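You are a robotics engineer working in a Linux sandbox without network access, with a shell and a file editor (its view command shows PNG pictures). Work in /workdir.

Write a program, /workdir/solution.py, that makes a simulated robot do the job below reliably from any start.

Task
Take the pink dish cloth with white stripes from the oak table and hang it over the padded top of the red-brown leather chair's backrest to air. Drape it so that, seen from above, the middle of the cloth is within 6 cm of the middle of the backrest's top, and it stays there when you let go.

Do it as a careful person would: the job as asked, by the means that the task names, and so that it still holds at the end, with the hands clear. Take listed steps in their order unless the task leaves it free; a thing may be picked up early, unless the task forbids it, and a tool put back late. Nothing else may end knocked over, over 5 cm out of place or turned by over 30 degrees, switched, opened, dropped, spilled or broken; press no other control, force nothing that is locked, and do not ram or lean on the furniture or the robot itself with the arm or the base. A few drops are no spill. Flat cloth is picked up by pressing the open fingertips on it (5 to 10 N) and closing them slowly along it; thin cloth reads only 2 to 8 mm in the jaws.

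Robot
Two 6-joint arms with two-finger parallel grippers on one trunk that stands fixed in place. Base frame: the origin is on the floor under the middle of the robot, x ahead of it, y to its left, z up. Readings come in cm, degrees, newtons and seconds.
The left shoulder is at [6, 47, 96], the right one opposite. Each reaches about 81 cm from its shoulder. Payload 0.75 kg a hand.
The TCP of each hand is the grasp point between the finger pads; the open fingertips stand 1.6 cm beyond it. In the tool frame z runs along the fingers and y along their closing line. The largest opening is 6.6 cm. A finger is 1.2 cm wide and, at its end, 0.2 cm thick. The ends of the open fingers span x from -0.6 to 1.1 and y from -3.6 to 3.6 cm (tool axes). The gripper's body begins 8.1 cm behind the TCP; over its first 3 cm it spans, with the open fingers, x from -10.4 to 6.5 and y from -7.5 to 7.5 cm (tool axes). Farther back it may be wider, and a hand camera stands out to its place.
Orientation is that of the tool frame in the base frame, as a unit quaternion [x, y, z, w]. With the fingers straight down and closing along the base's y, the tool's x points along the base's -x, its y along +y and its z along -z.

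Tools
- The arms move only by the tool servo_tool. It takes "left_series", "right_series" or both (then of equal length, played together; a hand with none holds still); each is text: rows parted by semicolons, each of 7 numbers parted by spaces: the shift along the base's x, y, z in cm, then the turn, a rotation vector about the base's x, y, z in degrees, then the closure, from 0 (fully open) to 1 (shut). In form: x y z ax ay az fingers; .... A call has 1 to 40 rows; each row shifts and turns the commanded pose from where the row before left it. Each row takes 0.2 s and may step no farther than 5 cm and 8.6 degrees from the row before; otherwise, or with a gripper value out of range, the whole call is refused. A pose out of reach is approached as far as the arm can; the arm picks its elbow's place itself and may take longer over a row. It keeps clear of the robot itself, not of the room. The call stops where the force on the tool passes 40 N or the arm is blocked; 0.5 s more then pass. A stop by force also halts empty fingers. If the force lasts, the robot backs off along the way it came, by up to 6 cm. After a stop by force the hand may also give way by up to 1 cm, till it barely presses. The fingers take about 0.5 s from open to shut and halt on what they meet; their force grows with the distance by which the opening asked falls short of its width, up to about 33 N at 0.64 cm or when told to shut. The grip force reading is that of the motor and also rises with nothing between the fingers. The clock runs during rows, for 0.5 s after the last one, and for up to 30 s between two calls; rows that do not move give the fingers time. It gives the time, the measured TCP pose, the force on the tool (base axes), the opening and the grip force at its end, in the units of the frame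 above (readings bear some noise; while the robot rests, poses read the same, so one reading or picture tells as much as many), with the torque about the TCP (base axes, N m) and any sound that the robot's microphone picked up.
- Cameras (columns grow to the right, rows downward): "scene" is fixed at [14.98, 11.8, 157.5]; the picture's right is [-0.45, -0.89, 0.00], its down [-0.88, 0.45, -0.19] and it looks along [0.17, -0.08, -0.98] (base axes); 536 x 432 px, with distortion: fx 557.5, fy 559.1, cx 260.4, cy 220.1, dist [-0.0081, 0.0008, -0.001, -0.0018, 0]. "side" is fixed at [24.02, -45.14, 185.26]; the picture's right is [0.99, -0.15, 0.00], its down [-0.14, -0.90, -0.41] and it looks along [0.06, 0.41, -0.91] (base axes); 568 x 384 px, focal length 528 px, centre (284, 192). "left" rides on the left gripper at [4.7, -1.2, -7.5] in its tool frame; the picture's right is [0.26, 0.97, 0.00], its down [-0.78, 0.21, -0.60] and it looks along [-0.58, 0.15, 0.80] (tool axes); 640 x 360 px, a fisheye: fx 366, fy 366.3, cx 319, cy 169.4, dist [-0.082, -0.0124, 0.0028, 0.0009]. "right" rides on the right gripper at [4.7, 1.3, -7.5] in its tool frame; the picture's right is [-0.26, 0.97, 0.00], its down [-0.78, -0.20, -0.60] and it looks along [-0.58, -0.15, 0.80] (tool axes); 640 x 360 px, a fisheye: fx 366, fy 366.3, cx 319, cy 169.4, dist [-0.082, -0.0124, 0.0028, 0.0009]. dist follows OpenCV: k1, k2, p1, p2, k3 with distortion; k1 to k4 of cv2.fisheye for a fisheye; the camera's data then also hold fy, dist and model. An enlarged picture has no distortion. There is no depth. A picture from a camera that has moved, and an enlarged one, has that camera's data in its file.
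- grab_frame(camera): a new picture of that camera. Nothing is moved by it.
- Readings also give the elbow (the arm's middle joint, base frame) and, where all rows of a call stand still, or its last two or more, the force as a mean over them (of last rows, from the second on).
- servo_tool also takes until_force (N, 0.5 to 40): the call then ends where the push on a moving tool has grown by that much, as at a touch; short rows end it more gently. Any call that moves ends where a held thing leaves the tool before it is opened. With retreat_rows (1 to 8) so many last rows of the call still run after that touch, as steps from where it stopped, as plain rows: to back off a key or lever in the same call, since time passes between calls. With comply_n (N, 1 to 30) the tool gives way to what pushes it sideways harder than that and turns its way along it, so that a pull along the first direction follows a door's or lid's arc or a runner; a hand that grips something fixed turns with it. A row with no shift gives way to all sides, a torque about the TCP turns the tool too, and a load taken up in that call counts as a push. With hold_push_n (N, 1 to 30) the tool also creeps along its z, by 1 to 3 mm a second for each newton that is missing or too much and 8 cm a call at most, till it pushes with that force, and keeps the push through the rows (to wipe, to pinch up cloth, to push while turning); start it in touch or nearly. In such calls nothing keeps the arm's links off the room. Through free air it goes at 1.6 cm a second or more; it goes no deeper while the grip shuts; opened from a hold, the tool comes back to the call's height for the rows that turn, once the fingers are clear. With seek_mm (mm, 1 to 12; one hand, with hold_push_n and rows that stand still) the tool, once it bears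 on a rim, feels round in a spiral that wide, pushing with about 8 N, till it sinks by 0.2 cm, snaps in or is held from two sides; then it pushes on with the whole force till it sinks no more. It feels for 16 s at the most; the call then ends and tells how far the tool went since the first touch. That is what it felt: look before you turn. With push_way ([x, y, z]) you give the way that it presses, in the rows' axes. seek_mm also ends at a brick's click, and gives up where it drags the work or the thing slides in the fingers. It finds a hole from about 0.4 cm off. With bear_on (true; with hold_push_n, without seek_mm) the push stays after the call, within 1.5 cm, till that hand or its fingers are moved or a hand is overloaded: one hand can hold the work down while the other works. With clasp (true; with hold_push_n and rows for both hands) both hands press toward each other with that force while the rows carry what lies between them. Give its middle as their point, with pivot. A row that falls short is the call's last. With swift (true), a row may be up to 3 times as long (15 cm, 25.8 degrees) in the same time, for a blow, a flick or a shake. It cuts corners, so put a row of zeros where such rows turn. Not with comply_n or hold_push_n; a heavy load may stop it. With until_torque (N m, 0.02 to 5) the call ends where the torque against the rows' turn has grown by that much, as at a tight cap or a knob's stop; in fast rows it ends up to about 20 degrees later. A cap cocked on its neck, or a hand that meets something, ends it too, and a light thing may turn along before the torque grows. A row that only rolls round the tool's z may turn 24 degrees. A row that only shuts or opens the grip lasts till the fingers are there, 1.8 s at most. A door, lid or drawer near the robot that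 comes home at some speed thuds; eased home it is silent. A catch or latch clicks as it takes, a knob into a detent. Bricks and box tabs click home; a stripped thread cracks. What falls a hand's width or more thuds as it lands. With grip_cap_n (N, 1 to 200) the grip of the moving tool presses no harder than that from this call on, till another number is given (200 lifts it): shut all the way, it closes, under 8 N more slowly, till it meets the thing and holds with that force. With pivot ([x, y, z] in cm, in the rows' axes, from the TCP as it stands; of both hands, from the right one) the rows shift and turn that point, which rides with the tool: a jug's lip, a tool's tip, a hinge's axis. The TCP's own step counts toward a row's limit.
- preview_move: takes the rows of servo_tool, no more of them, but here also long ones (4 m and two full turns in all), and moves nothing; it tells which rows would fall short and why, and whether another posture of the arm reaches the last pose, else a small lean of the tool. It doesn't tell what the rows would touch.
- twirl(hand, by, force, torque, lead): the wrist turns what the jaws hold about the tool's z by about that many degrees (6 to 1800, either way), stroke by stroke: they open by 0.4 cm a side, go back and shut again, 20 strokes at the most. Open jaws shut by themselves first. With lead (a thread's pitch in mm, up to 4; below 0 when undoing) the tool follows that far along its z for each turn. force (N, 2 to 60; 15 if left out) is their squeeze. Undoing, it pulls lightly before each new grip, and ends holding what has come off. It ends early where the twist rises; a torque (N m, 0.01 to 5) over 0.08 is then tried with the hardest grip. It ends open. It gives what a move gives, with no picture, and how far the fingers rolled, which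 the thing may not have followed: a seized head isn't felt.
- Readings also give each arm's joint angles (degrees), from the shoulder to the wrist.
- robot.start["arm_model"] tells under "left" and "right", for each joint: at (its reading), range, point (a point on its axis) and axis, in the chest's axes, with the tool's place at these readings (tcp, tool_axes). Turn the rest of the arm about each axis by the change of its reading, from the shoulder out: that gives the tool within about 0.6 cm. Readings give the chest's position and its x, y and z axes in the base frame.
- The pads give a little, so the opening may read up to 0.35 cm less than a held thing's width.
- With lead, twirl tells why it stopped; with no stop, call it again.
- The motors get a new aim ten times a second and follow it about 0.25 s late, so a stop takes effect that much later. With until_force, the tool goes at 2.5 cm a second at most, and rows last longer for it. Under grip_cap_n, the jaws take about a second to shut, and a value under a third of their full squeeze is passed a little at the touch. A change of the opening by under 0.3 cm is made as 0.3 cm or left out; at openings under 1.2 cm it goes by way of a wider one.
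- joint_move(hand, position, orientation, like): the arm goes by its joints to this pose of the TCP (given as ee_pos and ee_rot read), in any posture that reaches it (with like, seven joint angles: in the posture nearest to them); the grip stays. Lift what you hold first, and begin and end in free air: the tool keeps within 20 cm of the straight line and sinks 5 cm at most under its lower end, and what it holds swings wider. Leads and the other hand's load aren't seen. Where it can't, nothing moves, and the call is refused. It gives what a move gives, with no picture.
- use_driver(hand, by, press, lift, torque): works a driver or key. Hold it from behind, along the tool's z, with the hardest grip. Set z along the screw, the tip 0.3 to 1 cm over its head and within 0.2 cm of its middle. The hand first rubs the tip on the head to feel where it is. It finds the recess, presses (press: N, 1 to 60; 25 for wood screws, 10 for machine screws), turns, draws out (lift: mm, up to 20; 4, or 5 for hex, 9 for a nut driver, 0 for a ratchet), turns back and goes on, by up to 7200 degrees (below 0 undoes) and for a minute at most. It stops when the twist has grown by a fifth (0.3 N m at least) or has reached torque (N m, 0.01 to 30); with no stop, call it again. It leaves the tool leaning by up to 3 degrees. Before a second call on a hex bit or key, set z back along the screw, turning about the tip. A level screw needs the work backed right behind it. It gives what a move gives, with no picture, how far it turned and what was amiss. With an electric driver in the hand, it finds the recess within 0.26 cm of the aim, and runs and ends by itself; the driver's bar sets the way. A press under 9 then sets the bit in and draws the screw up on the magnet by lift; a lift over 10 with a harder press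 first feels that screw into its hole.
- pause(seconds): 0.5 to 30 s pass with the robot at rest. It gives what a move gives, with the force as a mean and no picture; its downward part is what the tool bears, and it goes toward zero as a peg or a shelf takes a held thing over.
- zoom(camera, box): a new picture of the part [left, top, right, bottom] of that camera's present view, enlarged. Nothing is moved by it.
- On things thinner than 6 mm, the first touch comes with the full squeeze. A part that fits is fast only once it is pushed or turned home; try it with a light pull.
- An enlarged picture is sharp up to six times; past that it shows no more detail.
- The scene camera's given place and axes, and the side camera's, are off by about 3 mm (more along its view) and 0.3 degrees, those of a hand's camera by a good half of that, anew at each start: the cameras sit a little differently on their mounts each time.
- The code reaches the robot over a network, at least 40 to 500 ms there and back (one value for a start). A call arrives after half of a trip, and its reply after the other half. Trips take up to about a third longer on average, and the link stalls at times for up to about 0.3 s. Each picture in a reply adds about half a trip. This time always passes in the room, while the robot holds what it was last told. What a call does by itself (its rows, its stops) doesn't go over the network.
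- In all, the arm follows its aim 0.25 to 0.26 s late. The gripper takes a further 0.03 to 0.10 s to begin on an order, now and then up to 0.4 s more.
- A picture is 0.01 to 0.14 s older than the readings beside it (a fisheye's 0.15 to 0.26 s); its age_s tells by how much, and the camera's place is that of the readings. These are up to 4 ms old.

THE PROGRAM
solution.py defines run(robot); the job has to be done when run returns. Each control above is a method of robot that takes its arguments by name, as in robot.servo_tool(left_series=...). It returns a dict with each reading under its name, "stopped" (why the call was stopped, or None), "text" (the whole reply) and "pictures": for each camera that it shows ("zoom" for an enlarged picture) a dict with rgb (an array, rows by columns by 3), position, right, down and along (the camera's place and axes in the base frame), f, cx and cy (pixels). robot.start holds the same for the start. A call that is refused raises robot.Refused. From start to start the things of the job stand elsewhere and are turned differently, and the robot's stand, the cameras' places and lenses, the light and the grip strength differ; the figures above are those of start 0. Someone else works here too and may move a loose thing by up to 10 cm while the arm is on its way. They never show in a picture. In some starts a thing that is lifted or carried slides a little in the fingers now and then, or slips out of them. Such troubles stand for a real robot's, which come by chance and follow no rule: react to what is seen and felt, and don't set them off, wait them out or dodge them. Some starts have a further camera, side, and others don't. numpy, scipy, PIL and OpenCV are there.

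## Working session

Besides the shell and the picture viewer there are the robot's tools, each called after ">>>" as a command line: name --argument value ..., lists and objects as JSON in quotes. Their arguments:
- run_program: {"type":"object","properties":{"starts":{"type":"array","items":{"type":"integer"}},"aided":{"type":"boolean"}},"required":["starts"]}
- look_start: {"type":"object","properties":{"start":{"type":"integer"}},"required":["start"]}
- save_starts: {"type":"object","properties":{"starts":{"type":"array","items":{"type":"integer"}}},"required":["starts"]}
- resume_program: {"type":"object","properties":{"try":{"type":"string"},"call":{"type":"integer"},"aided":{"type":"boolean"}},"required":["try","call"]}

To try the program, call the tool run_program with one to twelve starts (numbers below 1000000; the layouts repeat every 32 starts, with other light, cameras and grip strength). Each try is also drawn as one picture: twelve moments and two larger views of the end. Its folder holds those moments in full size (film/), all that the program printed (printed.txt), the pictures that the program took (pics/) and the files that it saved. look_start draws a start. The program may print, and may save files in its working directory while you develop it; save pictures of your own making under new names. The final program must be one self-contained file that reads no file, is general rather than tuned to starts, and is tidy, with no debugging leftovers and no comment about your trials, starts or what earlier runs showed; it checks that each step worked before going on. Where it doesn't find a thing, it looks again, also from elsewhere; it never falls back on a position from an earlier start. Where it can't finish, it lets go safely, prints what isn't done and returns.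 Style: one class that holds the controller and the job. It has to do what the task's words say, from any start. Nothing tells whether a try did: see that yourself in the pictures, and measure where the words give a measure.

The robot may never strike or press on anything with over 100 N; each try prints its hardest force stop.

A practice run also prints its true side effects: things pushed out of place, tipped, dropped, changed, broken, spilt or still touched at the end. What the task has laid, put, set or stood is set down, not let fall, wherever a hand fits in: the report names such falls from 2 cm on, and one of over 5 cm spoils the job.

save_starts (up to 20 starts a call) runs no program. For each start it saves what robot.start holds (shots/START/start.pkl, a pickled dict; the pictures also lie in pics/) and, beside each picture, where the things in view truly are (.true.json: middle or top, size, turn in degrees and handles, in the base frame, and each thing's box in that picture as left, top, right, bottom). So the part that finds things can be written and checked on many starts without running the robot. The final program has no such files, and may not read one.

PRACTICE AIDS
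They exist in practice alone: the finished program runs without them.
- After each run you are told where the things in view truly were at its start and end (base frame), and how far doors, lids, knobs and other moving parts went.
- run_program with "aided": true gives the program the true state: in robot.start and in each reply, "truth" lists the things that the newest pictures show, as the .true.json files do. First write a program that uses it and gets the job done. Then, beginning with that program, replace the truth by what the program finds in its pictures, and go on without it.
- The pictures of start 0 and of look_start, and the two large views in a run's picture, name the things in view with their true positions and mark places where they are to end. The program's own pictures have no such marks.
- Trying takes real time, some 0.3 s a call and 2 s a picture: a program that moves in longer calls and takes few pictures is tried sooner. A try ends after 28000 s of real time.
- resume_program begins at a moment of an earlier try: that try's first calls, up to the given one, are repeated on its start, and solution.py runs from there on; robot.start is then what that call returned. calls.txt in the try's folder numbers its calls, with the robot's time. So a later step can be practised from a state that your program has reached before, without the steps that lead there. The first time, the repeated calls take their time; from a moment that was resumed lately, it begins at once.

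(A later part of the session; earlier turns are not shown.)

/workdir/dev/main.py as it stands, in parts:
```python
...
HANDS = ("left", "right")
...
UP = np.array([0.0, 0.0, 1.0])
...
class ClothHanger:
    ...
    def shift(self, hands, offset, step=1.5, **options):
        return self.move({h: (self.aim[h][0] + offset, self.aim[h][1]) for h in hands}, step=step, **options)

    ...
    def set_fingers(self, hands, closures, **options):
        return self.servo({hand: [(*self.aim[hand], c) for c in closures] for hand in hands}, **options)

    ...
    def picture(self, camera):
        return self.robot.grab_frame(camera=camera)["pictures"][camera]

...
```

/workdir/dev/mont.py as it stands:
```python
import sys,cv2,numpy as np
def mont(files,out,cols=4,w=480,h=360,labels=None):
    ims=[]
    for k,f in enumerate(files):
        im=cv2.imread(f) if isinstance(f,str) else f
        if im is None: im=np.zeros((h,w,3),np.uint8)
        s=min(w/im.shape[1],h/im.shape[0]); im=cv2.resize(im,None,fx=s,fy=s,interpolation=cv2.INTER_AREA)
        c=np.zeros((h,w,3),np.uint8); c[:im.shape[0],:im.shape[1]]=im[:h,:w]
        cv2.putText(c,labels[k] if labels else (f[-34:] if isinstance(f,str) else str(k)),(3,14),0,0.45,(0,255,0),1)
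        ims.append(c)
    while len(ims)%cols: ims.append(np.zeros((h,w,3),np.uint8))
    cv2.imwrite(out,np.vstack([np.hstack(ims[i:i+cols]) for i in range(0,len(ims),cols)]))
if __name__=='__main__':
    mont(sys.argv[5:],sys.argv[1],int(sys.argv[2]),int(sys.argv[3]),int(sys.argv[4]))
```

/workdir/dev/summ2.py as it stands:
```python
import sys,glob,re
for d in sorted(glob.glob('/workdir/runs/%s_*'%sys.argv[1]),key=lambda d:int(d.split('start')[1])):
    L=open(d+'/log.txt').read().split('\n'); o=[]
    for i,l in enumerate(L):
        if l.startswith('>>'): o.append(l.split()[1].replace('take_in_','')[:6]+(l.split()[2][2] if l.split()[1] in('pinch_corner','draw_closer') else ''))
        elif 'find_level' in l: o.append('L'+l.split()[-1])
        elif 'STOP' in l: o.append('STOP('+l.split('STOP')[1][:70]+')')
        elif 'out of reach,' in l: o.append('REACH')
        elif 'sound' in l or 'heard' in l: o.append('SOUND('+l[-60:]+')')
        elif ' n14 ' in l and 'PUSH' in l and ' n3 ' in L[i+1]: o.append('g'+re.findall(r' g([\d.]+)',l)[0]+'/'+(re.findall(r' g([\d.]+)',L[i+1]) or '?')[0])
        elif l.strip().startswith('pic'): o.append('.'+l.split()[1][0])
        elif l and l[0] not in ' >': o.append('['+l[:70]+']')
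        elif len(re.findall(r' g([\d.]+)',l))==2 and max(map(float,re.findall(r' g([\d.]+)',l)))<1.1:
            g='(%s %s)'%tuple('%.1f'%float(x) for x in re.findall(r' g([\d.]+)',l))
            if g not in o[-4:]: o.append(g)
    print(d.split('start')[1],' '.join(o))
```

>>> run_program --starts '[322,64016,64000,323,64002,64003,324,64010,64005]'

```text
start 322: the program ran to its end; ended at 151 s after 60 calls; force stops 0; side effects: none; picture: runs/040_start322/film.png
truly, at the start (base frame, cm): dish cloth middle [61.9, 31.9, 76.1], its own corners [[77.8, 47.4, 76.1], [47.5, 47.7, 76.1], [46.7, 17.3, 76.1], [76.9, 17.0, 76.1]], 100% lying open; leather chair middle [46.8, 5.0, 38.2], turned 90.0 degrees; paper sheet middle [49.3, -4.1, 76.0], its own corners [[41.0, -19.3, 76.0], [59.0, -18.5, 76.0], [57.7, 11.1, 76.0], [39.7, 10.3, 76.0]], 100% lying open; glue pack middle [61.4, -19.0, 81.7], turned -65.0 degrees; plastic tub middle [62.9, -24.0, 79.8], turned -90.0 degrees; masking tape roll middle [63.7, -25.8, 79.4], turned -90.0 degrees
truly, at the end (base frame, cm): dish cloth middle [32.0, 4.5, 73.3], its own corners [[26.2, 21.3, 68.3], [37.9, 18.6, 65.3], [38.2, -11.3, 67.7], [26.2, -8.8, 66.4]], 42% lying open; leather chair middle [46.8, 5.0, 38.2], turned 90.0 degrees; masking tape roll middle [63.7, -25.8, 79.4], turned -90.0 degrees; glue pack middle [61.4, -19.0, 81.7], turned -65.0 degrees; plastic tub middle [62.9, -24.0, 79.8], turned -90.0 degrees
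The cloth hangs over the middle of the backrest.

start 64016: the program ran to its end; ended at 365 s after 179 calls; force stops 2, the hardest at 49 N; side effects: none; picture: runs/040_start64016/film.png
truly, at the start (base frame, cm): dish cloth middle [56.9, 26.9, 76.1], its own corners [[72.8, 42.4, 76.1], [42.5, 42.7, 76.1], [41.7, 12.3, 76.1], [71.9, 12.1, 76.1]], 100% lying open; leather chair middle [41.7, 0.0, 38.2], turned 90.0 degrees; paper sheet middle [44.3, -9.1, 76.0], its own corners [[36.0, -24.3, 76.0], [54.0, -23.5, 76.0], [52.7, 6.1, 76.0], [34.7, 5.4, 76.0]], 100% lying open; yellow toy truck tipper bed middle [66.4, 5.9, 80.6], turned to -0.0 degrees (shut 0.0, open 55.0); rear wheels middle [66.1, 8.0, 77.7], turned to -0.0 degrees (shut 0.0, open 360.0); glue pack middle [56.4, -24.0, 81.7], turned -65.0 degrees; toy truck middle [66.7, 4.0, 80.4], turned -82.0 degrees; front wheels middle [67.3, -0.5, 77.7], turned to -0.0 degrees (shut 0.0, open 360.0); plastic tub middle [57.9, -29.0, 79.8], turned -90.0 degrees; masking tape roll middle [58.7, -30.8, 79.4], turned -90.0 degrees
truly, at the end (base frame, cm): dish cloth middle [44.8, 34.9, 77.5], its own corners [[46.2, 37.6, 76.3], [46.1, 39.6, 76.3], [39.7, 36.4, 76.1], [44.1, 31.4, 76.1]], 21% lying open; leather chair middle [41.8, 0.0, 38.2], turned 90.0 degrees; glue pack middle [56.4, -24.0, 81.7], turned -65.0 degrees; masking tape roll middle [58.7, -30.8, 79.4], turned -90.0 degrees; plastic tub middle [57.9, -29.0, 79.8], turned -90.0 degrees; paper sheet middle [44.4, -9.1, 76.0], its own corners [[36.0, -24.3, 76.0], [54.0, -23.5, 76.0], [52.7, 6.1, 76.5], [34.8, 5.4, 76.0]], 100% lying open
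truly, parts that move: yellow toy truck tipper bed turns from 0 (shut) to 55 (open) degrees: -0 at the start, -0 to -0 on the way, -0 at the end; rear wheels turns from 0 (shut) to 360 (open) degrees: -0 at the start, -0 to 0.4 on the way, 0.4 at the end; front wheels turns from 0 (shut) to 360 (open) degrees: -0 at the start, -0 to 0.4 on the way, 0.4 at the end
Setback: the cloth is out of reach
Setback: the pinch caught no cloth
Setback: the pinch caught no cloth
Not done: the cloth is not hung over the backrest; the pinch caught no cloth

start 64000: the program ran to its end; ended at 141 s after 68 calls; force stops 0; side effects: none; picture: runs/040_start64000/film.png
truly, at the start (base frame, cm): dish cloth middle [56.9, 26.9, 76.1], its own corners [[72.8, 42.4, 76.1], [42.5, 42.7, 76.1], [41.7, 12.3, 76.1], [71.9, 12.0, 76.1]], 100% lying open; leather chair middle [41.7, 0.0, 38.2], turned 90.0 degrees; paper sheet middle [44.3, -9.1, 76.0], its own corners [[36.0, -24.3, 76.0], [54.0, -23.5, 76.0], [52.7, 6.1, 76.0], [34.7, 5.3, 76.0]], 100% lying open; glue pack middle [56.4, -24.0, 81.7], turned -65.0 degrees; plastic tub middle [57.9, -29.0, 79.8], turned -90.0 degrees; masking tape roll middle [58.7, -30.8, 79.4], turned -90.0 degrees
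truly, at the end (base frame, cm): dish cloth middle [27.1, -0.1, 73.2], its own corners [[21.6, 15.1, 66.9], [33.0, 15.6, 66.7], [33.7, -14.0, 65.5], [21.4, -15.2, 68.2]], 42% lying open; leather chair middle [41.8, 0.0, 38.2], turned 90.0 degrees; glue pack middle [56.4, -24.0, 81.7], turned -65.0 degrees; masking tape roll middle [58.7, -30.8, 79.4], turned -90.0 degrees; plastic tub middle [57.9, -29.0, 79.8], turned -90.0 degrees; paper sheet middle [44.3, -9.1, 76.0], its own corners [[36.0, -24.3, 76.0], [54.0, -23.5, 76.0], [52.6, 6.1, 76.5], [34.7, 5.3, 76.0]], 100% lying open
truly, parts that move: rear wheels turns from 0 (shut) to 360 (open) degrees: -0 at the start, -0 to -0 on the way, -0 at the end; yellow toy truck tipper bed turns from 0 (shut) to 55 (open) degrees: -0 at the start, -0 to -0 on the way, -0 at the end; front wheels turns from 0 (shut) to 360 (open) degrees: -0 at the start, -0 to -0 on the way, -0 at the end
The cloth hangs over the middle of the backrest.

start 323: the program ran to its end; ended at 161 s after 63 calls; force stops 0; side effects: none; picture: runs/040_start323/film.png
truly, at the start (base frame, cm): dish cloth middle [61.9, 31.9, 76.1], its own corners [[77.8, 47.4, 76.1], [47.5, 47.7, 76.1], [46.7, 17.3, 76.1], [76.9, 17.1, 76.1]], 100% lying open; leather chair middle [46.7, 5.0, 38.2], turned 90.0 degrees; paper sheet middle [49.3, -4.1, 76.0], its own corners [[41.0, -19.3, 76.0], [59.0, -18.5, 76.0], [57.7, 11.1, 76.0], [39.7, 10.4, 76.0]], 100% lying open; glue pack middle [61.4, -19.0, 81.7], turned -65.0 degrees
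truly, at the end (base frame, cm): dish cloth middle [32.1, 4.6, 73.3], its own corners [[26.6, 20.0, 67.0], [36.9, 19.8, 67.7], [38.7, -9.4, 65.9], [26.0, -10.1, 68.1]], 43% lying open; leather chair middle [46.8, 5.0, 38.2], turned 90.0 degrees; glue pack middle [61.4, -19.0, 81.7], turned -65.0 degrees; masking tape roll middle [63.7, -25.8, 79.4], turned -90.0 degrees; plastic tub middle [62.9, -24.0, 79.8], turned -90.0 degrees
truly, parts that move: rear wheels turns from 0 (shut) to 360 (open) degrees: -0 at the start, -0 to 0.9 on the way, 0.9 at the end; yellow toy truck tipper bed turns from 0 (shut) to 55 (open) degrees: -0 at the start, -0 to -0 on the way, -0 at the end; front wheels turns from 0 (shut) to 360 (open) degrees: -0 at the start, -0 to 0.9 on the way, 0.9 at the end
The cloth hangs over the middle of the backrest.

start 64002: the program ran to its end; ended at 133 s after 66 calls; force stops 0; side effects: none; picture: runs/040_start64002/film.png
truly, at the start (base frame, cm): dish cloth middle [61.9, 31.9, 76.1], its own corners [[77.8, 47.4, 76.1], [47.5, 47.7, 76.1], [46.7, 17.3, 76.1], [76.9, 17.0, 76.1]], 100% lying open; leather chair middle [46.8, 5.0, 38.2], turned 90.0 degrees; paper sheet middle [49.3, -4.1, 76.0], its own corners [[41.0, -19.3, 76.0], [59.0, -18.5, 76.0], [57.7, 11.1, 76.0], [39.7, 10.3, 76.0]], 100% lying open; glue pack middle [61.4, -19.0, 81.7], turned -65.0 degrees; plastic tub middle [62.9, -24.0, 79.8], turned -90.0 degrees; masking tape roll middle [63.7, -25.8, 79.4], turned -90.0 degrees
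truly, at the end (base frame, cm): dish cloth middle [32.1, 5.5, 73.4], its own corners [[26.5, 22.8, 69.2], [39.0, 18.7, 66.2], [38.1, -10.3, 68.1], [26.2, -7.4, 66.3]], 42% lying open; leather chair middle [46.8, 5.0, 38.2], turned 90.0 degrees; masking tape roll middle [63.7, -25.8, 79.4], turned -90.0 degrees; glue pack middle [61.4, -19.0, 81.7], turned -65.0 degrees; plastic tub middle [62.9, -24.0, 79.8], turned -90.0 degrees
The cloth hangs over the middle of the backrest.

start 64003: the program ran to its end; ended at 135 s after 63 calls; force stops 0; side effects: none; picture: runs/040_start64003/film.png
truly, at the start (base frame, cm): dish cloth middle [61.9, 31.9, 76.1], its own corners [[77.8, 47.4, 76.1], [47.5, 47.7, 76.1], [46.7, 17.3, 76.1], [76.9, 17.1, 76.1]], 100% lying open; leather chair middle [46.7, 5.0, 38.2], turned 90.0 degrees; paper sheet middle [49.3, -4.1, 76.0], its own corners [[41.0, -19.3, 76.0], [59.0, -18.5, 76.0], [57.7, 11.1, 76.0], [39.7, 10.4, 76.0]], 100% lying open; glue pack middle [61.4, -19.0, 81.7], turned -65.0 degrees; plastic tub middle [62.9, -24.0, 79.8], turned -90.0 degrees; masking tape roll middle [63.7, -25.8, 79.4], turned -90.0 degrees; toy truck middle [72.5, 9.0, 80.4], turned -82.0 degrees; front wheels middle [73.1, 4.5, 77.7], turned to -0.0 degrees (shut 0.0, open 360.0); yellow toy truck tipper bed middle [72.2, 10.9, 80.6], turned to -0.0 degrees (shut 0.0, open 55.0); small speaker middle [77.0, -30.8, 81.5], turned -90.0 degrees; rear wheels middle [71.9, 13.0, 77.7], turned to -0.0 degrees (shut 0.0, open 360.0)
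truly, at the end (base frame, cm): dish cloth middle [32.2, 5.6, 73.2], its own corners [[26.5, 21.7, 68.1], [38.1, 20.4, 65.6], [38.0, -9.5, 66.2], [25.7, -8.5, 67.8]], 41% lying open; leather chair middle [46.8, 5.0, 38.2], turned 90.0 degrees; glue pack middle [61.4, -19.0, 81.7], turned -65.0 degrees; masking tape roll middle [63.7, -25.8, 79.4], turned -90.0 degrees; plastic tub middle [62.9, -24.0, 79.8], turned -90.0 degrees
truly, parts that move: front wheels turns from 0 (shut) to 360 (open) degrees: -0 at the start, -0 to 0.8 on the way, 0.8 at the end; yellow toy truck tipper bed turns from 0 (shut) to 55 (open) degrees: -0 at the start, -0 to -0 on the way, -0 at the end; rear wheels turns from 0 (shut) to 360 (open) degrees: -0 at the start, -0 to 0.8 on the way, 0.8 at the end
The cloth hangs over the middle of the backrest.

start 324: the program ran to its end; ended at 138 s after 64 calls; force stops 0; side effects: none; picture: runs/040_start324/film.png
truly, at the start (base frame, cm): dish cloth middle [56.9, 31.9, 76.1], its own corners [[72.8, 47.4, 76.1], [42.5, 47.7, 76.1], [41.7, 17.3, 76.1], [71.9, 17.0, 76.1]], 100% lying open; leather chair middle [41.8, 5.0, 38.2], turned 90.0 degrees; paper sheet middle [44.3, -4.1, 76.0], its own corners [[36.0, -19.3, 76.0], [54.0, -18.5, 76.0], [52.7, 11.1, 76.0], [34.7, 10.3, 76.0]], 100% lying open; glue pack middle [56.4, -19.0, 81.7], turned -65.0 degrees; plastic tub middle [57.9, -24.0, 79.8], turned -90.0 degrees; masking tape roll middle [58.7, -25.8, 79.4], turned -90.0 degrees; yellow toy truck tipper bed middle [66.6, 10.9, 80.6], turned to -0.0 degrees (shut 0.0, open 55.0); rear wheels middle [66.3, 12.9, 77.7], turned to -0.0 degrees (shut 0.0, open 360.0); toy truck middle [66.9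, 9.0, 80.4], turned -82.0 degrees; front wheels middle [67.5, 4.5, 77.7], turned to -0.0 degrees (shut 0.0, open 360.0)
truly, at the end (base frame, cm): dish cloth middle [28.2, 3.3, 72.8], its own corners [[20.9, 19.5, 70.9], [31.8, 18.0, 63.5], [33.8, -11.8, 63.6], [20.8, -10.2, 70.4]], 43% lying open; leather chair middle [41.8, 5.0, 38.2], turned 90.0 degrees; masking tape roll middle [58.7, -25.8, 79.4], turned -90.0 degrees; glue pack middle [56.4, -19.0, 81.7], turned -65.0 degrees; plastic tub middle [57.9, -24.0, 79.8], turned -90.0 degrees
truly, parts that move: yellow toy truck tipper bed turns from 0 (shut) to 55 (open) degrees: -0 at the start, -0 to -0 on the way, -0 at the end; rear wheels turns from 0 (shut) to 360 (open) degrees: -0 at the start, -0 to 0.5 on the way, 0.5 at the end; front wheels turns from 0 (shut) to 360 (open) degrees: -0 at the start, -0 to 0.5 on the way, 0.5 at the end
The cloth hangs over the middle of the backrest.

start 64010: the program ran to its end; ended at 145 s after 68 calls; force stops 0; side effects: none; picture: runs/040_start64010/film.png
truly, at the start (base frame, cm): dish cloth middle [61.9, 21.9, 76.1], its own corners [[77.8, 37.4, 76.1], [47.5, 37.7, 76.1], [46.7, 7.3, 76.1], [76.9, 7.0, 76.1]], 100% lying open; leather chair middle [46.7, -5.0, 38.2], turned 90.0 degrees; paper sheet middle [49.3, -14.1, 76.0], its own corners [[41.0, -29.3, 76.0], [59.0, -28.5, 76.0], [57.7, 1.1, 76.0], [39.7, 0.3, 76.0]], 100% lying open; glue pack middle [61.4, -29.0, 81.7], turned -65.0 degrees; plastic tub middle [62.9, -34.0, 79.8], turned -90.0 degrees; masking tape roll middle [63.7, -35.8, 79.4], turned -90.0 degrees
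truly, at the end (base frame, cm): dish cloth middle [33.6, -5.7, 72.5], its own corners [[25.6, 6.4, 68.5], [38.8, 11.5, 66.6], [37.9, -16.9, 59.2], [25.3, -23.0, 76.1]], 45% lying open; leather chair middle [46.8, -5.0, 38.2], turned 90.0 degrees; glue pack middle [61.4, -29.0, 81.7], turned -65.0 degrees; masking tape roll middle [63.7, -35.8, 79.4], turned -90.0 degrees; plastic tub middle [62.9, -34.0, 79.8], turned -90.0 degrees; paper sheet middle [49.6, -14.0, 76.0], its own corners [[41.0, -29.1, 76.0], [59.0, -28.5, 76.0], [58.1, 1.1, 76.5], [40.1, 0.6, 76.0]], 100% lying open
truly, parts that move: rear wheels turns from 0 (shut) to 360 (open) degrees: -0 at the start, -0 to -0 on the way, -0 at the end; yellow toy truck tipper bed turns from 0 (shut) to 55 (open) degrees: -0 at the start, -0 to -0 on the way, -0 at the end; front wheels turns from 0 (shut) to 360 (open) degrees: -0 at the start, -0 to -0 on the way, -0 at the end
The cloth hangs over the middle of the backrest.

start 64005: the program ran to its end; ended at 134 s after 51 calls; force stops 0; side effects: none; picture: runs/040_start64005/film.png
truly, at the start (base frame, cm): dish cloth middle [56.9, 21.9, 76.1], its own corners [[72.8, 37.4, 76.1], [42.5, 37.7, 76.1], [41.7, 7.3, 76.1], [71.9, 7.0, 76.1]], 100% lying open; leather chair middle [41.7, -5.0, 38.2], turned 90.0 degrees; paper sheet middle [44.3, -14.1, 76.0], its own corners [[36.0, -29.3, 76.0], [54.0, -28.5, 76.0], [52.7, 1.1, 76.0], [34.7, 0.3, 76.0]], 100% lying open; glue pack middle [56.4, -29.0, 81.7], turned -65.0 degrees; plastic tub middle [57.9, -34.0, 79.8], turned -90.0 degrees; masking tape roll middle [58.7, -35.8, 79.4], turned -90.0 degrees
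truly, at the end (base frame, cm): dish cloth middle [26.7, -5.1, 73.3], its own corners [[21.4, 11.6, 67.1], [33.0, 9.2, 66.9], [34.2, -20.4, 68.7], [21.3, -18.7, 65.7]], 41% lying open; leather chair middle [41.8, -5.0, 38.2], turned 90.0 degrees; glue pack middle [56.4, -29.0, 81.7], turned -65.0 degrees; masking tape roll middle [58.7, -35.8, 79.4], turned -90.0 degrees; plastic tub middle [57.9, -34.0, 79.8], turned -90.0 degrees; paper sheet middle [44.3, -14.1, 76.0], its own corners [[36.0, -29.4, 76.0], [54.0, -28.5, 76.0], [52.5, 1.1, 76.5], [34.6, 0.3, 76.0]], 100% lying open
truly, parts that move: rear wheels turns from 0 (shut) to 360 (open) degrees: -0 at the start, -0 to -0 on the way, -0 at the end; yellow toy truck tipper bed turns from 0 (shut) to 55 (open) degrees: -0 at the start, -0 to -0 on the way, -0 at the end; front wheels turns from 0 (shut) to 360 (open) degrees: -0 at the start, -0 to -0 on the way, -0 at the end
The cloth hangs over the middle of the backrest.
```

```bash
cd /workdir; python3 dev/summ2.py 040 | cut -c1-600; python3 dev/mont.py dev/m.png 5 330 240 $(for d in runs/040_*; do ls $d/film/*.png | tail -1; done)
```

```text
322 survey .s .l both_h .l draw_cl .l pinch_r L-1.56 .r .r g0.22/0.22 .l pinch_l L0.27 .l g0.50/0.50 drape (0.5 0.2) .s survey .s finish survey .s [The cloth hangs over the middle of the backrest.]
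323 survey .s both_h .l draw_cl .l pinch_r REACH L2.16 .r .r g0.27/0.27 .l pinch_l L-0.49 .l .l g0.31/0.31 drape (0.3 0.3) .s survey .s finish survey .s [The cloth hangs over the middle of the backrest.]
324 survey .s both_h .l draw_cl .l pinch_r L-0.17 .r .r g0.18/0.18 .l pinch_l L0.61 .l .l g0.25/0.25 drape (0.2 0.2) .s survey .s finish survey .s [The cloth hangs over the middle of the backrest.]
64000 survey .s both_h .l draw_cl .l pinch_r L-0.46 .r g0.00/0.00 g0.00/0.00 g0.54/0.54 .l pinch_l L-0.1 .l .l g0.19/0.19 drape (0.2 0.2) .s survey .s finish survey .s [The cloth hangs over the middle of the backrest.]
64002 survey .s both_h .l draw_cl .l pinch_r REACH L-1.66 .r .r g0.22/0.22 .l pinch_l L0.6 .l .l g0.20/0.20 drape (0.2 0.2) .s survey .s finish survey .s [The cloth hangs over the middle of the backrest.]
64003 survey .s both_h .l draw_cl .l pinch_r L1.87 .r .r g0.22/0.22 .l pinch_l L-0.24 .l .l g0.25/0.25 drape (0.2 0.2) .s survey .s finish survey .s [The cloth hangs over the middle of the backrest.]
64005 survey .s both_h .l pinch_r L-0.01 .r .r g0.67/0.67 .l pinch_l L0.59 .l g0.00/0.00 g0.26/0.26 drape (0.2 0.3) .s survey .s finish survey .s [The cloth hangs over the middle of the backrest.]
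64010 survey .s .l both_h .l draw_cl .l pinch_r L1.57 .r .r .r .r g0.20/0.20 .l pinch_l L-0.67 .l g0.36/0.36 drape (0.3 0.2) .s survey .s finish survey .s [The cloth hangs over the middle of the backrest.]
64016 survey .s both_h .l draw_cl .l .l pinch_r L0.88 .r [Setback: the cloth is out of reach] survey .s both_h .l draw_cl .l pinch_r L-0.75 .r .r g0.10/0.10 .l pinch_l L-0.39 .l g0.19/0.19 drape (0.2 0.1) .s survey .s one_ha pinch_ g0.71/0.71 put_do survey .s .l .l one_ha pinch_ g0.00/0.00 g0.00/0.00 STOP( stopped in row 12 (left hand): the held thing left the tool; the comm) [Setback: the pinch caught no cloth] survey .s .l .l one_ha pinch_ g0.00/0.00 STOP( stopped in row 14 (left hand): the force on the tool passed its limit) g0.38/0.37 STOP( stopped in row 5 (left hand): the held thing left
```

View /workdir/dev/m.png

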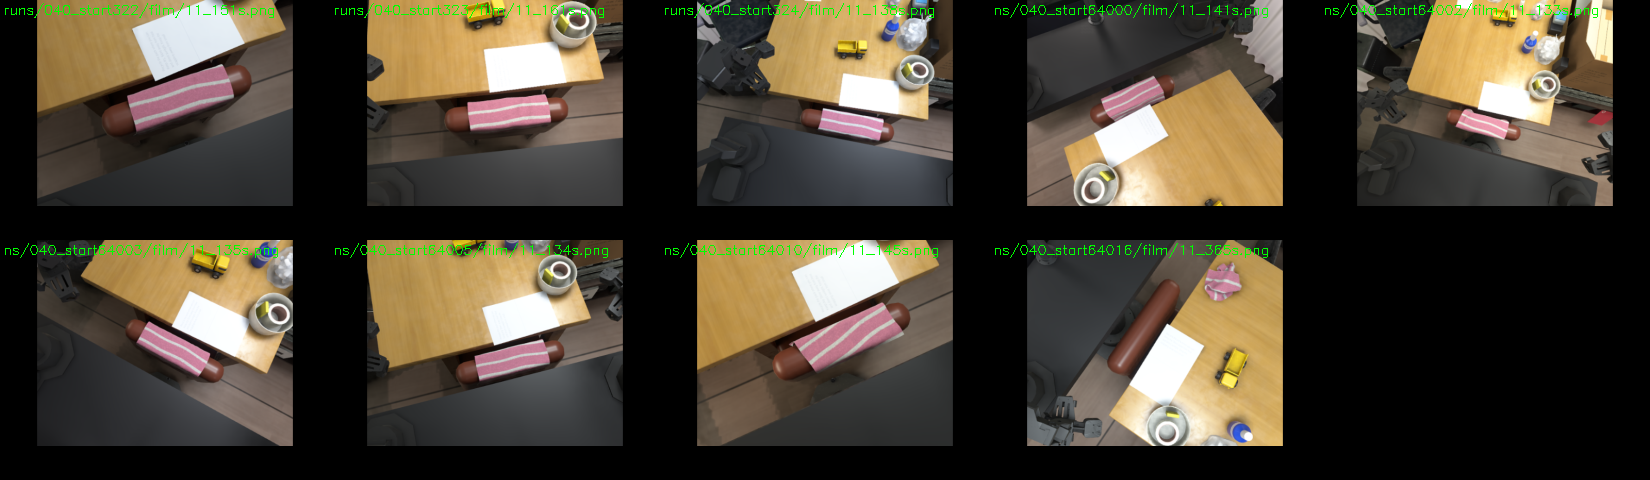

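View /workdir/runs/040_start64016/film.png

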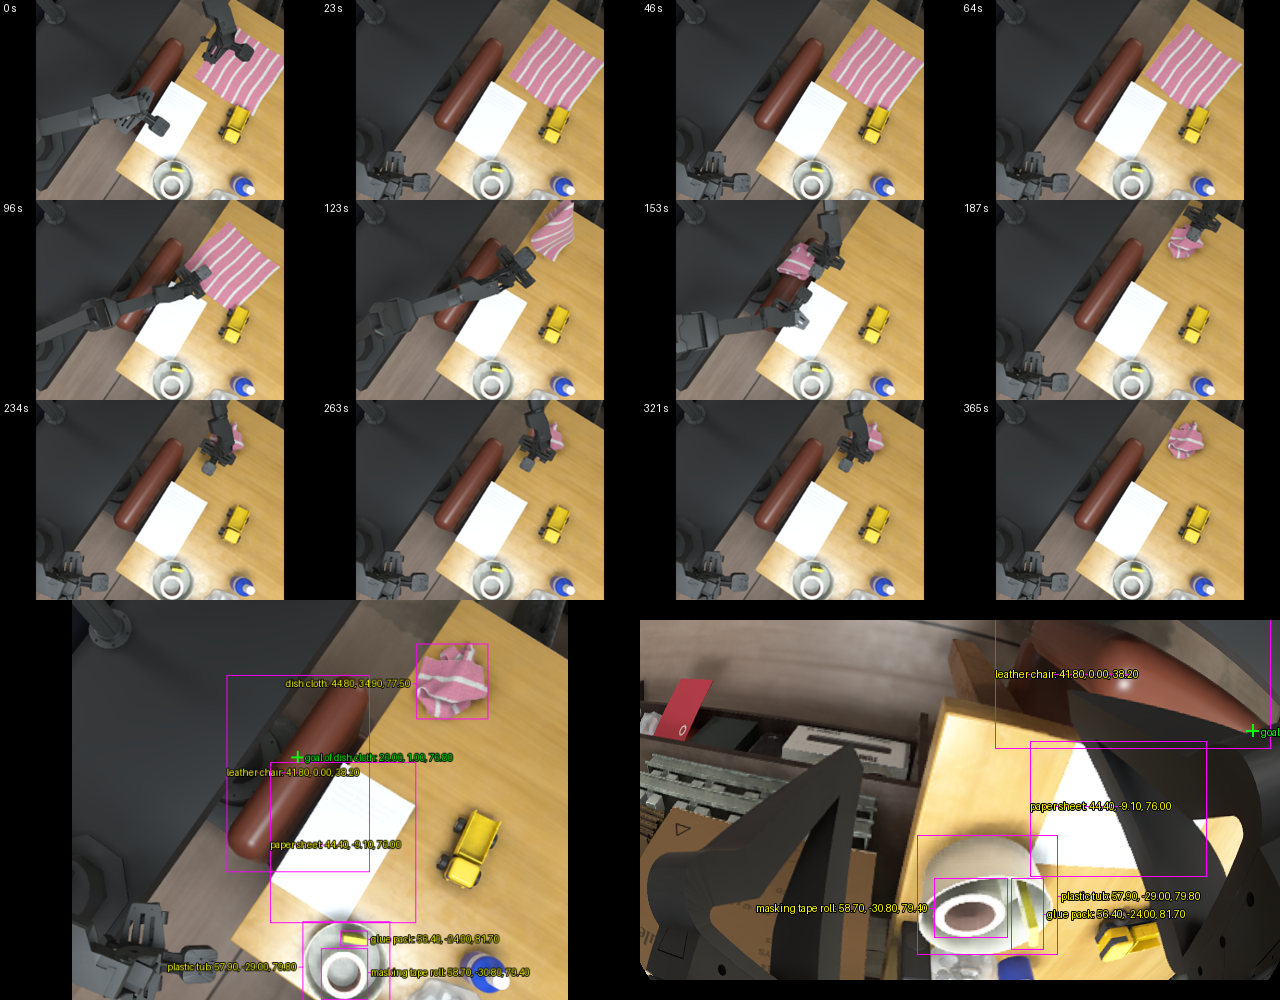

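```bash
cd /workdir && cut -c1-215 runs/040_start64016/log.txt | grep -v " n4 \| n6 " | sed -n 1,112p; ls runs/040_start64016/pics/*.png | head -20 | xargs -n1 basename | tr '\n' ' '
```

```text
>> survey []
     t3 n10 l aim[ 28.  42. 100.] tip[ 28.5  41.8 100.4] [-30.0, -0.0, -1.0] r-0.9 z100.42 F[14. -4.  3.] g6.60 r aim[ 28. -42. 100.] tip[ 28.4 -41.7 100.4] [30.0, 0.0, 1.0] r0.9 z100.37 F[12.  4.  4.] g6.60  
     pic scene
   find_backrest = [[26.25, 0.5], [1.0, 0.0]]
   find_table_edge = [-0.0, 36.0]
   find_cloth = {'middle': [56.26, 27.64], 'flat': True, 'seen from': [44.07, -19.63, 192.27], 'inward': [1.0, -0.02]}
   survey = {'middle': [56.26, 27.64], 'flat': True, 'seen from': [44.07, -19.63, 192.27], 'inward': [1.0, -0.02]}
>> take_in_both_hands [{'middle': [56.26, 27.64], 'flat': True, 'seen from': [44.07, -19.63, 192.27], 'inward': [1.0, -0.02]}]
   plan_grip = [[46.25, 15.25, 76.0], [-91.0, 0.0, 0.0]]
     t6 n14 l aim[46.4 22.2 82. ] tip[46.5 22.2 83. ] [-91.0, -1.0, -1.0] r-1.0 z83.00 F[ 4. -1.  7.] g6.60  
     pic left
   plan_grip = [[44.55, 14.75, 76.0], [-91.0, 0.0, 0.0]]
   plan_grip = [[43.5, 15.2, 76.0], [62.0, -43.0, 0.0]]
   plan_grip = [[44.55, 14.75, 76.0], [-91.0, 0.0, 0.0]]
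>> draw_closer ['left', [[44.55, 14.75, 76.0], [-91.0, 0.0, 0.0]], True]
     t9 n11 l aim[44.6 14.8 76.8] tip[44.6 14.8 77.5] [-91.0, -1.0, -1.0] r-1.1 z77.53 F[ 2. -1.  6.] g6.60  
     t15 n8 l aim[41.3 12.5 74.7] tip[43.9 14.1 76.2] [-91.0, -1.0, 1.0] r1.1 z76.21 F[25. -2. 14.] g6.42 PUSH 
     t17 n5 l aim[41.3 12.5 81.7] tip[40.7 13.2 79.8] [-91.0, 1.0, -3.0] r-2.9 z79.78 F[ -1.   3. -10.] g6.60  
     t18 n3 l aim[40.8 20.2 82. ] tip[40.4 20.2 81.1] [-91.0, 1.0, -3.0] r-2.7 z81.07 F[ 15. -13.  -4.] g6.60  
     pic left
   plan_grip = [[44.36, 13.19, 76.0], [-91.0, 0.0, 0.0]]
     t19 n2 l aim[44.5 20.2 82. ] tip[44.1 20.2 82.4] [-91.0, -0.0, -1.0] r-1.3 z82.40 F[-16.  11.   0.] g6.60  
     pic left
   plan_grip = [[43.11, 12.99, 76.0], [-91.0, 0.0, 0.0]]
   plan_grip = [[42.51, 13.29, 76.0], [73.0, -43.0, 0.0]]
     t23 n14 l aim[ 28.  42. 100.] tip[ 28.3  41.6 100.4] [-30.0, -0.0, -1.0] r-0.9 z100.43 F[13. -3.  3.] g6.60  
>> pinch_corner ['right', (7978, 2), {'outward': [-1.02, -0.98], 'closing': [1.0, -0.02], 'flat': True}]
   plan_grip = [[42.51, 13.29, 76.0], [73.0, -43.0, 0.0]]
     t27 n18 r aim[40.   9.2 94. ] tip[40.   8.8 93.6] [72.0, -42.0, 1.0] r1.1 z93.61 F[-13. -18.  -4.] g6.60  
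     t31 n16 r aim[42.5 13.3 76.8] tip[42.2 12.6 76.6] [73.0, -42.0, 1.0] r1.0 z76.58 F[-15. -20.   7.] g6.60  
   find_level = 0.88
     pic right
   plan_grip = [[43.95, 17.31, 76.0], [59.0, -48.0, 0.0]]
     t41 n5 r aim[42.5 13.3 81.5] tip[42.  12.6 78.3] [73.0, -41.0, 1.0] r1.0 z78.32 F[13. 18. -9.] g6.60  
Setback: the cloth is out of reach
>> survey []
     t46 n23 r aim[ 28. -42. 100.] tip[ 28.2 -41.8 100.1] [30.0, 0.0, 1.0] r1.3 z100.12 F[11.  3.  3.] g6.60  
     pic scene
   follow_backrest = [[26.25, 0.5], [1.0, 0.0]]
   find_cloth = {'middle': [54.61, 26.2], 'flat': True, 'seen from': [44.07, -19.63, 192.27], 'inward': [1.0, -0.09]}
   survey = {'middle': [54.61, 26.2], 'flat': True, 'seen from': [44.07, -19.63, 192.27], 'inward': [1.0, -0.09]}
>> take_in_both_hands [{'middle': [54.61, 26.2], 'flat': True, 'seen from': [44.07, -19.63, 192.27], 'inward': [1.0, -0.09]}]
   plan_grip = [[44.25, 13.75, 76.0], [-95.0, 0.0, 0.0]]
     t50 n14 l aim[44.9 20.7 82. ] tip[44.9 20.6 83. ] [-95.0, -1.0, -1.0] r-1.1 z82.95 F[ 4. -2.  7.] g6.60  
     pic left
   plan_grip = [[42.85, 13.25, 76.0], [-95.0, 0.0, 0.0]]
   plan_grip = [[42.4, 13.55, 76.0], [71.0, -43.0, -0.0]]
   plan_grip = [[42.85, 13.25, 76.0], [-95.0, 0.0, 0.0]]
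>> draw_closer ['left', [[42.85, 13.25, 76.0], [-95.0, 0.0, 0.0]], True]
     t52 n11 l aim[42.9 13.3 76.8] tip[42.9 13.3 77.6] [-95.0, -1.0, -1.0] r-1.1 z77.64 F[ 5. -4.  6.] g6.60  
     t58 n5 l aim[41.4 11.9 74.7] tip[42.3 12.2 76.2] [-95.0, -1.0, -0.0] r-0.4 z76.24 F[12. -5. 13.] g6.56 PUSH 
     t60 n5 l aim[41.4 11.9 81.7] tip[40.8 12.7 80.1] [-95.0, 1.0, -3.0] r-3.3 z80.07 F[-2.  3. -9.] g6.60  
     t61 n3 l aim[41.5 19.6 82. ] tip[40.9 19.7 81.3] [-95.0, 1.0, -3.0] r-2.9 z81.28 F[ 16. -13.  -5.] g6.60  
     pic left
   plan_grip = [[40.03, 12.92, 76.0], [-95.0, 0.0, 0.0]]
   plan_grip = [[40.03, 12.92, 76.0], [75.0, -39.0, 0.0]]
     t64 n15 l aim[ 28.  42. 100.] tip[ 28.3  41.5 100.6] [-30.0, -0.0, -1.0] r-0.9 z100.60 F[13. -4.  4.] g6.60  
>> pinch_corner ['right', (6970, 2), {'outward': [-1.08, -0.91], 'closing': [1.0, -0.09], 'flat': True}]
   plan_grip = [[40.03, 12.92, 76.0], [75.0, -39.0, 0.0]]
     t69 n18 r aim[37.7  8.7 94. ] tip[37.7  8.2 93.6] [75.0, -38.0, 1.0] r0.8 z93.62 F[-12. -18.  -4.] g6.60  
     t72 n16 r aim[40.  12.9 76.8] tip[39.8 12.4 76.7] [75.0, -38.0, 1.0] r0.8 z76.66 F[-13. -20.   7.] g6.60  
   find_level = -0.75
     pic right
   plan_grip = [[41.96, 14.93, 76.0], [72.0, -43.0, 0.0]]
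     t82 n5 r aim[40.  12.9 81.5] tip[39.2 12.2 78.4] [76.0, -36.0, -0.0] r-0.1 z78.44 F[ 3.  7. -8.] g6.60  
     t84 n7 r aim[42.  14.6 76.8] tip[41.5 14.4 76.7] [72.0, -43.0, 1.0] r0.6 z76.74 F[-14. -22.   8.] g6.59  
     pic right
   plan_grip = [[42.53, 14.46, 76.0], [71.0, -43.0, 0.0]]
     t96 n14 r aim[42.  14.6 74.9] tip[42.2 14.8 76.4] [69.0, -45.0, 4.0] r3.0 z76.36 F[-5. -9. 12.] g0.10 PUSH 
     t97 n3 r aim[42.  14.6 74.9] tip[42.2 14.8 76.4] [69.0, -45.0, 4.0] r3.0 z76.36 F[-3. -8. 12.] g0.10  
   plan_grip = [[44.54, 38.42, 76.0], [-95.0, 0.0, 0.0]]
     t100 n14 l aim[45.2 45.4 82. ] tip[45.3 45.2 83.3] [-95.0, -1.0, -1.0] r-0.8 z83.30 F[ 5. -0.  6.] g6.60  
     pic left
   plan_grip = [[44.37, 38.08, 76.0], [-95.0, 0.0, 0.0]]
>> pinch_corner ['left', (10237, 2), {'outward': [-0.91, 1.08], 'closing': [1.0, -0.09], 'flat': True}]
   plan_grip = [[44.37, 38.08, 76.0], [-95.0, 0.0, 0.0]]
     t103 n11 l aim[44.4 38.1 76.8] tip[44.6 38.  78.2] [-95.0, -1.0, -1.0] r-0.7 z78.19 F[ 5. -1.  6.] g6.60  
   find_level = -0.39
     pic left
   plan_grip = [[45.57, 38.06, 76.0], [-95.0, 0.0, 0.0]]
     t116 n14 l aim[44.4 38.1 74.6] tip[44.7 38.  76.1] [-95.0, -1.0, -4.0] r-3.7 z76.13 F[-6.  0. 13.] g0.19 PUSH 
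     t117 n3 l aim[44.4 38.1 74.6] tip[44.7 38.  76.1] [-95.0, -1.0, -4.0] r-3.7 z76.13 F[-6.  0. 12.] g0.19  
>> drape [True]
     t123 n26 l aim[ 44.7  37.4 106.5] tip[ 44.9  37.3 105.7] [-96.0, -13.0, -3.0] r-3.2 z105.69 F[ -1.   0. -10.] g0.19 r aim[ 42.3  15.4 106.5] tip[ 42.2  15.9 103. ] [71.0, -65.0, 2.0] r0.9 z103.01 F[ 5.  6. -5.]
     pic scene
   follow_backrest = [[26.25, 0.5], [1.0, 0.0]]
     t127 n15 l aim[ 42.2  11.5 106.5] tip[ 42.1  11.8 107. ] [-81.0, -15.0, -2.0] r-1.6 z107.02 F[-19.  18. -11.] g0.19 r aim[ 42.3 -10.5 106.5] tip[ 42.3 -10.  104.5] [80.0, -15.0, 3.0] r3.1 z104.55 F[-2. -1. -9.]
     t128 n3 l aim[ 42.2  11.5 104.5] tip[ 42.4  11.3 105.1] [-85.0, -13.0, -1.0] r-1.0 z105.06 F[ 4. -4.  8.] g0.19  
     t137 n40 l aim[19.6 11.5 91.1] tip[20.  11.2 91.9] [-90.0, -13.0, -1.0] r-0.7 z91.86 F[ 0. -3.  7.] g0.19 r aim[ 19.6 -10.5  91.1] tip[ 19.5 -10.4  91.9] [90.0, -12.0, 1.0] r0.7 z91.91 F[1. 2. 6.] g0.10  
     t138 n3 l aim[19.6 11.5 88.5] tip[20.  11.3 89.4] [-90.0, -13.0, -1.0] r-0.8 z89.39 F[ 2. -2.  8.] g0.19 r aim[ 19.6 -10.5  88.5] tip[ 19.5 -10.4  89.3] [90.0, -12.0, 1.0] r0.8 z89.29 F[0. 2. 6.] g0.10  
     t143 n24 l aim[33.1 11.5 78. ] tip[33.5 11.3 78.7] [-90.0, -13.0, -1.0] r-1.0 z78.66 F[ 4. -2.  6.] g0.19 r aim[ 33.2 -10.5  78. ] tip[ 33.1 -10.5  78.6] [90.0, -12.0, 1.0] r0.9 z78.63 F[4. 4. 5.] g0.10  
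     t144 n2 l aim[33.1 11.5 77.5] tip[33.2 11.5 77.5] [-90.0, -13.0, -1.0] r-0.9 z77.49 F[ 4. -4.  6.] g0.19 r aim[ 33.2 -10.5  77.5] tip[ 33.  -10.6  77.5] [90.0, -12.0, 1.0] r0.8 z77.53 F[4. 3. 6.] g0.10  
     t146 n8 l aim[33.1 11.5 73.3] tip[33.7 11.6 73.9] [-90.0, -13.0, -0.0] r-0.0 z73.86 F[ 1.  5. 12.] g0.19 r aim[ 33.2 -10.5  73.3] tip[ 33.  -10.6  73.4] [90.0, -12.0, 1.0] r1.0 z73.37 F[3. 3. 5.] g0.10  
     t148 n3 l aim[33.1 11.5 73.3] tip[33.9 11.6 73.8] [-90.0, -13.0, -0.0] r-0.0 z73.80 F[ 6.  1. 11.] g1.18 r aim[ 33.2 -10.5  73.3] tip[ 33.1 -10.6  73.3] [90.0, -12.0, 1.0] r1.0 z73.32 F[-2. -5.  4.] g1.25  
     t153 n23 l aim[35.6 11.5 83.5] tip[34.7 12.2 81.2] [-90.0, -11.0, -3.0] r-2.8 z81.18 F[ -1.   2. -10.] g1.30 r aim[ 35.7 -10.5  83.5] tip[ 34.8 -11.1  81.3] [90.0, -10.0, 3.0] r2.9 z81.33 F[ -3.  -2. -10.] g1.3
>> survey []
     t156 n15 l aim[ 28.  42. 100.] tip[28.1 41.6 99.6] [-30.0, -0.0, -1.0] r-0.9 z99.60 F[14. -2.  4.] g1.30 r aim[ 28. -42. 100.] tip[ 28.  -41.8  99.8] [31.0, -0.0, 1.0] r1.3 z99.83 F[11.  4.  3.] g1.30  
     t158 n2 l aim[ 28.  42. 100.] tip[28.  41.8 99.6] [-30.0, 0.0, -1.0] r-1.1 z99.60 F[13. -3.  5.] g6.60 r aim[ 28. -42. 100.] tip[ 27.9 -42.1  99.8] [30.0, 0.0, 1.0] r1.3 z99.81 F[11.  0.  4.] g6.58  
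     pic scene
   follow_backrest = [[26.25, 0.5], [1.0, 0.0]]
   find_cloth = {'middle': [27.12, 9.62], 'flat': False, 'seen from': [44.07, -19.63, 192.27], 'inward': [1.0, 0.0]}
   survey = {'middle': [27.12, 9.62], 'flat': False, 'seen from': [44.07, -19.63, 192.27], 'inward': [1.0, 0.0]}
>> take_in_one_hand [{'middle': [27.12, 9.62], 'flat': False, 'seen from': [44.07, -19.63, 192.27], 'inward': [1.0, 0.0]}]
>> pinch_rumple ['left', [[26.23, 14.76, 76.0], [-90.0, 0.0, 0.0]]]
     t160 n9 l aim[23.9 18.5 94. ] tip[23.6 19.2 93.6] [-90.0, -0.0, -1.0] r-1.2 z93.59 F[-8. 13. -3.] g6.60  
     t164 n16 l aim[26.2 14.8 76.8] tip[26.2 14.7 77. ] [-90.0, -1.0, -1.0] r-0.6 z77.03 F[ 1. -4.  8.] g6.59  
     t172 n14 l aim[26.2 14.8 75.4] tip[26.4 14.4 76.9] [-90.0, -1.0, 2.0] r1.5 z76.89 F[ 4. -8. 14.] g0.71 PUSH 
     t173 n3 l aim[26.2 14.8 75.4] tip[26.4 14.4 76.9] [-90.0, -1.0, 2.0] r1.6 z76.89 F[ 4. -7. 16.] g0.71  
     t176 n14 l aim[26.2 14.8 95.4] tip[26.1 15.1 94.5] [-90.0, 2.0, -0.0] r-0.1 z94.52 F[ -1.  -0. -10.] g0.64  
>> put_down []
     t185 n40 l aim[44.9 29.8 90.4] tip[44.6 29.7 89.9] [-90.0, 0.0, -3.0] r-3.2 z89.90 F[ 19. -10.  -1.] g0.64  
     t187 n9 l aim[44.9 39.9 78. ] tip[45.  39.7 79.2] [-90.0, -1.0, -1.0] r-0.8 z79.21 F[ 5. -2.  7.] g0.64  
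000_left.png 000_right.png 000_scene.png 000_side.png 002_scene.png 004_left.png 014_left.png 016_left.png 028_right.png 032_scene.png 034_left.png 044_left.png 056_right.png 062_right.png 067_left.png 077_left.png 083_scene.png 098_scene.png 116_scene.png 118_left.png 
```

```bash
cd /workdir; grep -n "" runs/040_start64016/calls.txt | sed -n 44,72p | cut -d: -f2- | cut -c1-60 | tr '\n' ';'; cat > dev/f3.py <<'E'

def _job(self):
    self.closure = {h: 1.0 for h in HANDS}
    def g(): print('GAP', [(self.state[h + '_finger_gap'], self.state[h + '_grasp_force']) for h in HANDS])
    g()
    for h in HANDS: self.picture(h)
    for k in range(3):
        self.shift(HANDS, (5 if k == 0 else 3) * UP); g()
        for h in HANDS: self.picture(h)
    for k in range(2):
        self.set_fingers(['right'], [0.5] * 3); g()
        self.set_fingers(['right'], np.r_[np.linspace(0.5, 1, 7 if k else 2), 1, 1, 1]); g()
    self.picture('right')
ClothHanger.run = _job
E
cat dev/main.py dev/dbg.py dev/f3.py > solution.py
```

```text
44 80.8 s servo_tool;45 80.9 s grab_frame;46 82.5 s servo_tool;47 84.4 s servo_tool;48 85.8 s servo_tool;49 87.5 s servo_tool;50 87.6 s grab_frame;51 95.8 s servo_tool;52 96.9 s servo_tool;53 100.3 s servo_tool;54 100.4 s grab_frame;55 103.2 s servo_tool;56 104.5 s servo_tool;57 105.9 s servo_tool;58 107.3 s servo_tool;59 109.0 s servo_tool;60 110.8 s servo_tool;61 112.5 s servo_tool;62 112.6 s grab_frame;63 116.2 s servo_tool;64 117.4 s servo_tool;65 123.3 s servo_tool;66 123.3 s grab_frame;67 126.9 s servo_tool;68 128.1 s servo_tool;69 136.7 s servo_tool;70 137.8 s servo_tool;71 143.2 s servo_tool;72 144.2 s servo_tool;
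```

>>> resume_program --try "040_start64016" --call 64

```text
start 64016: the program ran to its end; ended at 129 s after 16 calls; force stops 0; side effects: dish cloth is still touched; picture: runs/041_start64016/film.png
truly, at the start (base frame, cm): dish cloth middle [56.9, 26.9, 76.1], its own corners [[72.8, 42.4, 76.1], [42.5, 42.7, 76.1], [41.7, 12.3, 76.1], [71.9, 12.1, 76.1]], 100% lying open; leather chair middle [41.7, 0.0, 38.2], turned 90.0 degrees; paper sheet middle [44.3, -9.1, 76.0], its own corners [[36.0, -24.3, 76.0], [54.0, -23.5, 76.0], [52.7, 6.1, 76.0], [34.7, 5.4, 76.0]], 100% lying open; yellow toy truck tipper bed middle [66.4, 5.9, 80.6], turned to -0.0 degrees (shut 0.0, open 55.0); rear wheels middle [66.1, 8.0, 77.7], turned to -0.0 degrees (shut 0.0, open 360.0); glue pack middle [56.4, -24.0, 81.7], turned -65.0 degrees; toy truck middle [66.7, 4.0, 80.4], turned -82.0 degrees; front wheels middle [67.3, -0.5, 77.7], turned to -0.0 degrees (shut 0.0, open 360.0); plastic tub middle [57.9, -29.0, 79.8], turned -90.0 degrees; masking tape roll middle [58.7, -30.8, 79.4], turned -90.0 degrees
truly, at the end (base frame, cm): dish cloth middle [50.1, 27.1, 78.0], its own corners [[65.7, 41.5, 76.1], [42.4, 42.1, 83.8], [33.9, 17.7, 75.8], [62.8, 11.2, 76.1]], 84% lying open; leather chair middle [41.7, 0.0, 38.2], turned 90.0 degrees; paper sheet middle [44.3, -9.1, 76.0], its own corners [[36.0, -24.3, 76.0], [54.0, -23.5, 76.0], [52.7, 6.1, 76.0], [34.7, 5.4, 76.0]], 100% lying open; rear wheels middle [66.1, 7.9, 77.7], turned to 0.4 degrees (shut 0.0, open 360.0); yellow toy truck tipper bed middle [66.4, 5.9, 80.6], turned to -0.0 degrees (shut 0.0, open 55.0); toy truck middle [66.7, 4.0, 80.4], turned -82.0 degrees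; front wheels middle [67.3, -0.5, 77.7], turned to 0.4 degrees (shut 0.0, open 360.0); glue pack middle [56.4, -24.0, 81.7], turned -65.0 degrees; plastic tub middle [57.9, -29.0, 79.8], turned -90.0 degrees
truly, parts that move: yellow toy truck tipper bed turns from 0 (shut) to 55 (open) degrees: -0 at the start, -0 to -0 on the way, -0 at the end; rear wheels turns from 0 (shut) to 360 (open) degrees: -0 at the start, -0 to 0.4 on the way, 0.4 at the end; front wheels turns from 0 (shut) to 360 (open) degrees: -0 at the start, -0 to 0.4 on the way, 0.4 at the end
GAP [(0.19, 33.1), (0.1, 0.0)]
GAP [(0.19, 33.1), (0.1, 0.1)]
GAP [(0.19, 33.0), (0.1, 0.1)]
GAP [(0.19, 33.1), (0.1, 0.1)]
GAP [(0.19, 32.6), (3.29, 0.1)]
GAP [(0.19, 33.3), (0.0, 26.4)]
GAP [(0.19, 33.0), (3.3, 0.1)]
GAP [(0.19, 33.1), (0.0, 25.7)]
```

```bash
cd /workdir && P=runs/040_start64016/pics; python3 dev/mont.py dev/m.png 4 420 237 $P/028_right.png $P/056_right.png $P/062_right.png $(ls runs/041_*/pics/*.png | tail -9)
```

```text
(no output)
```

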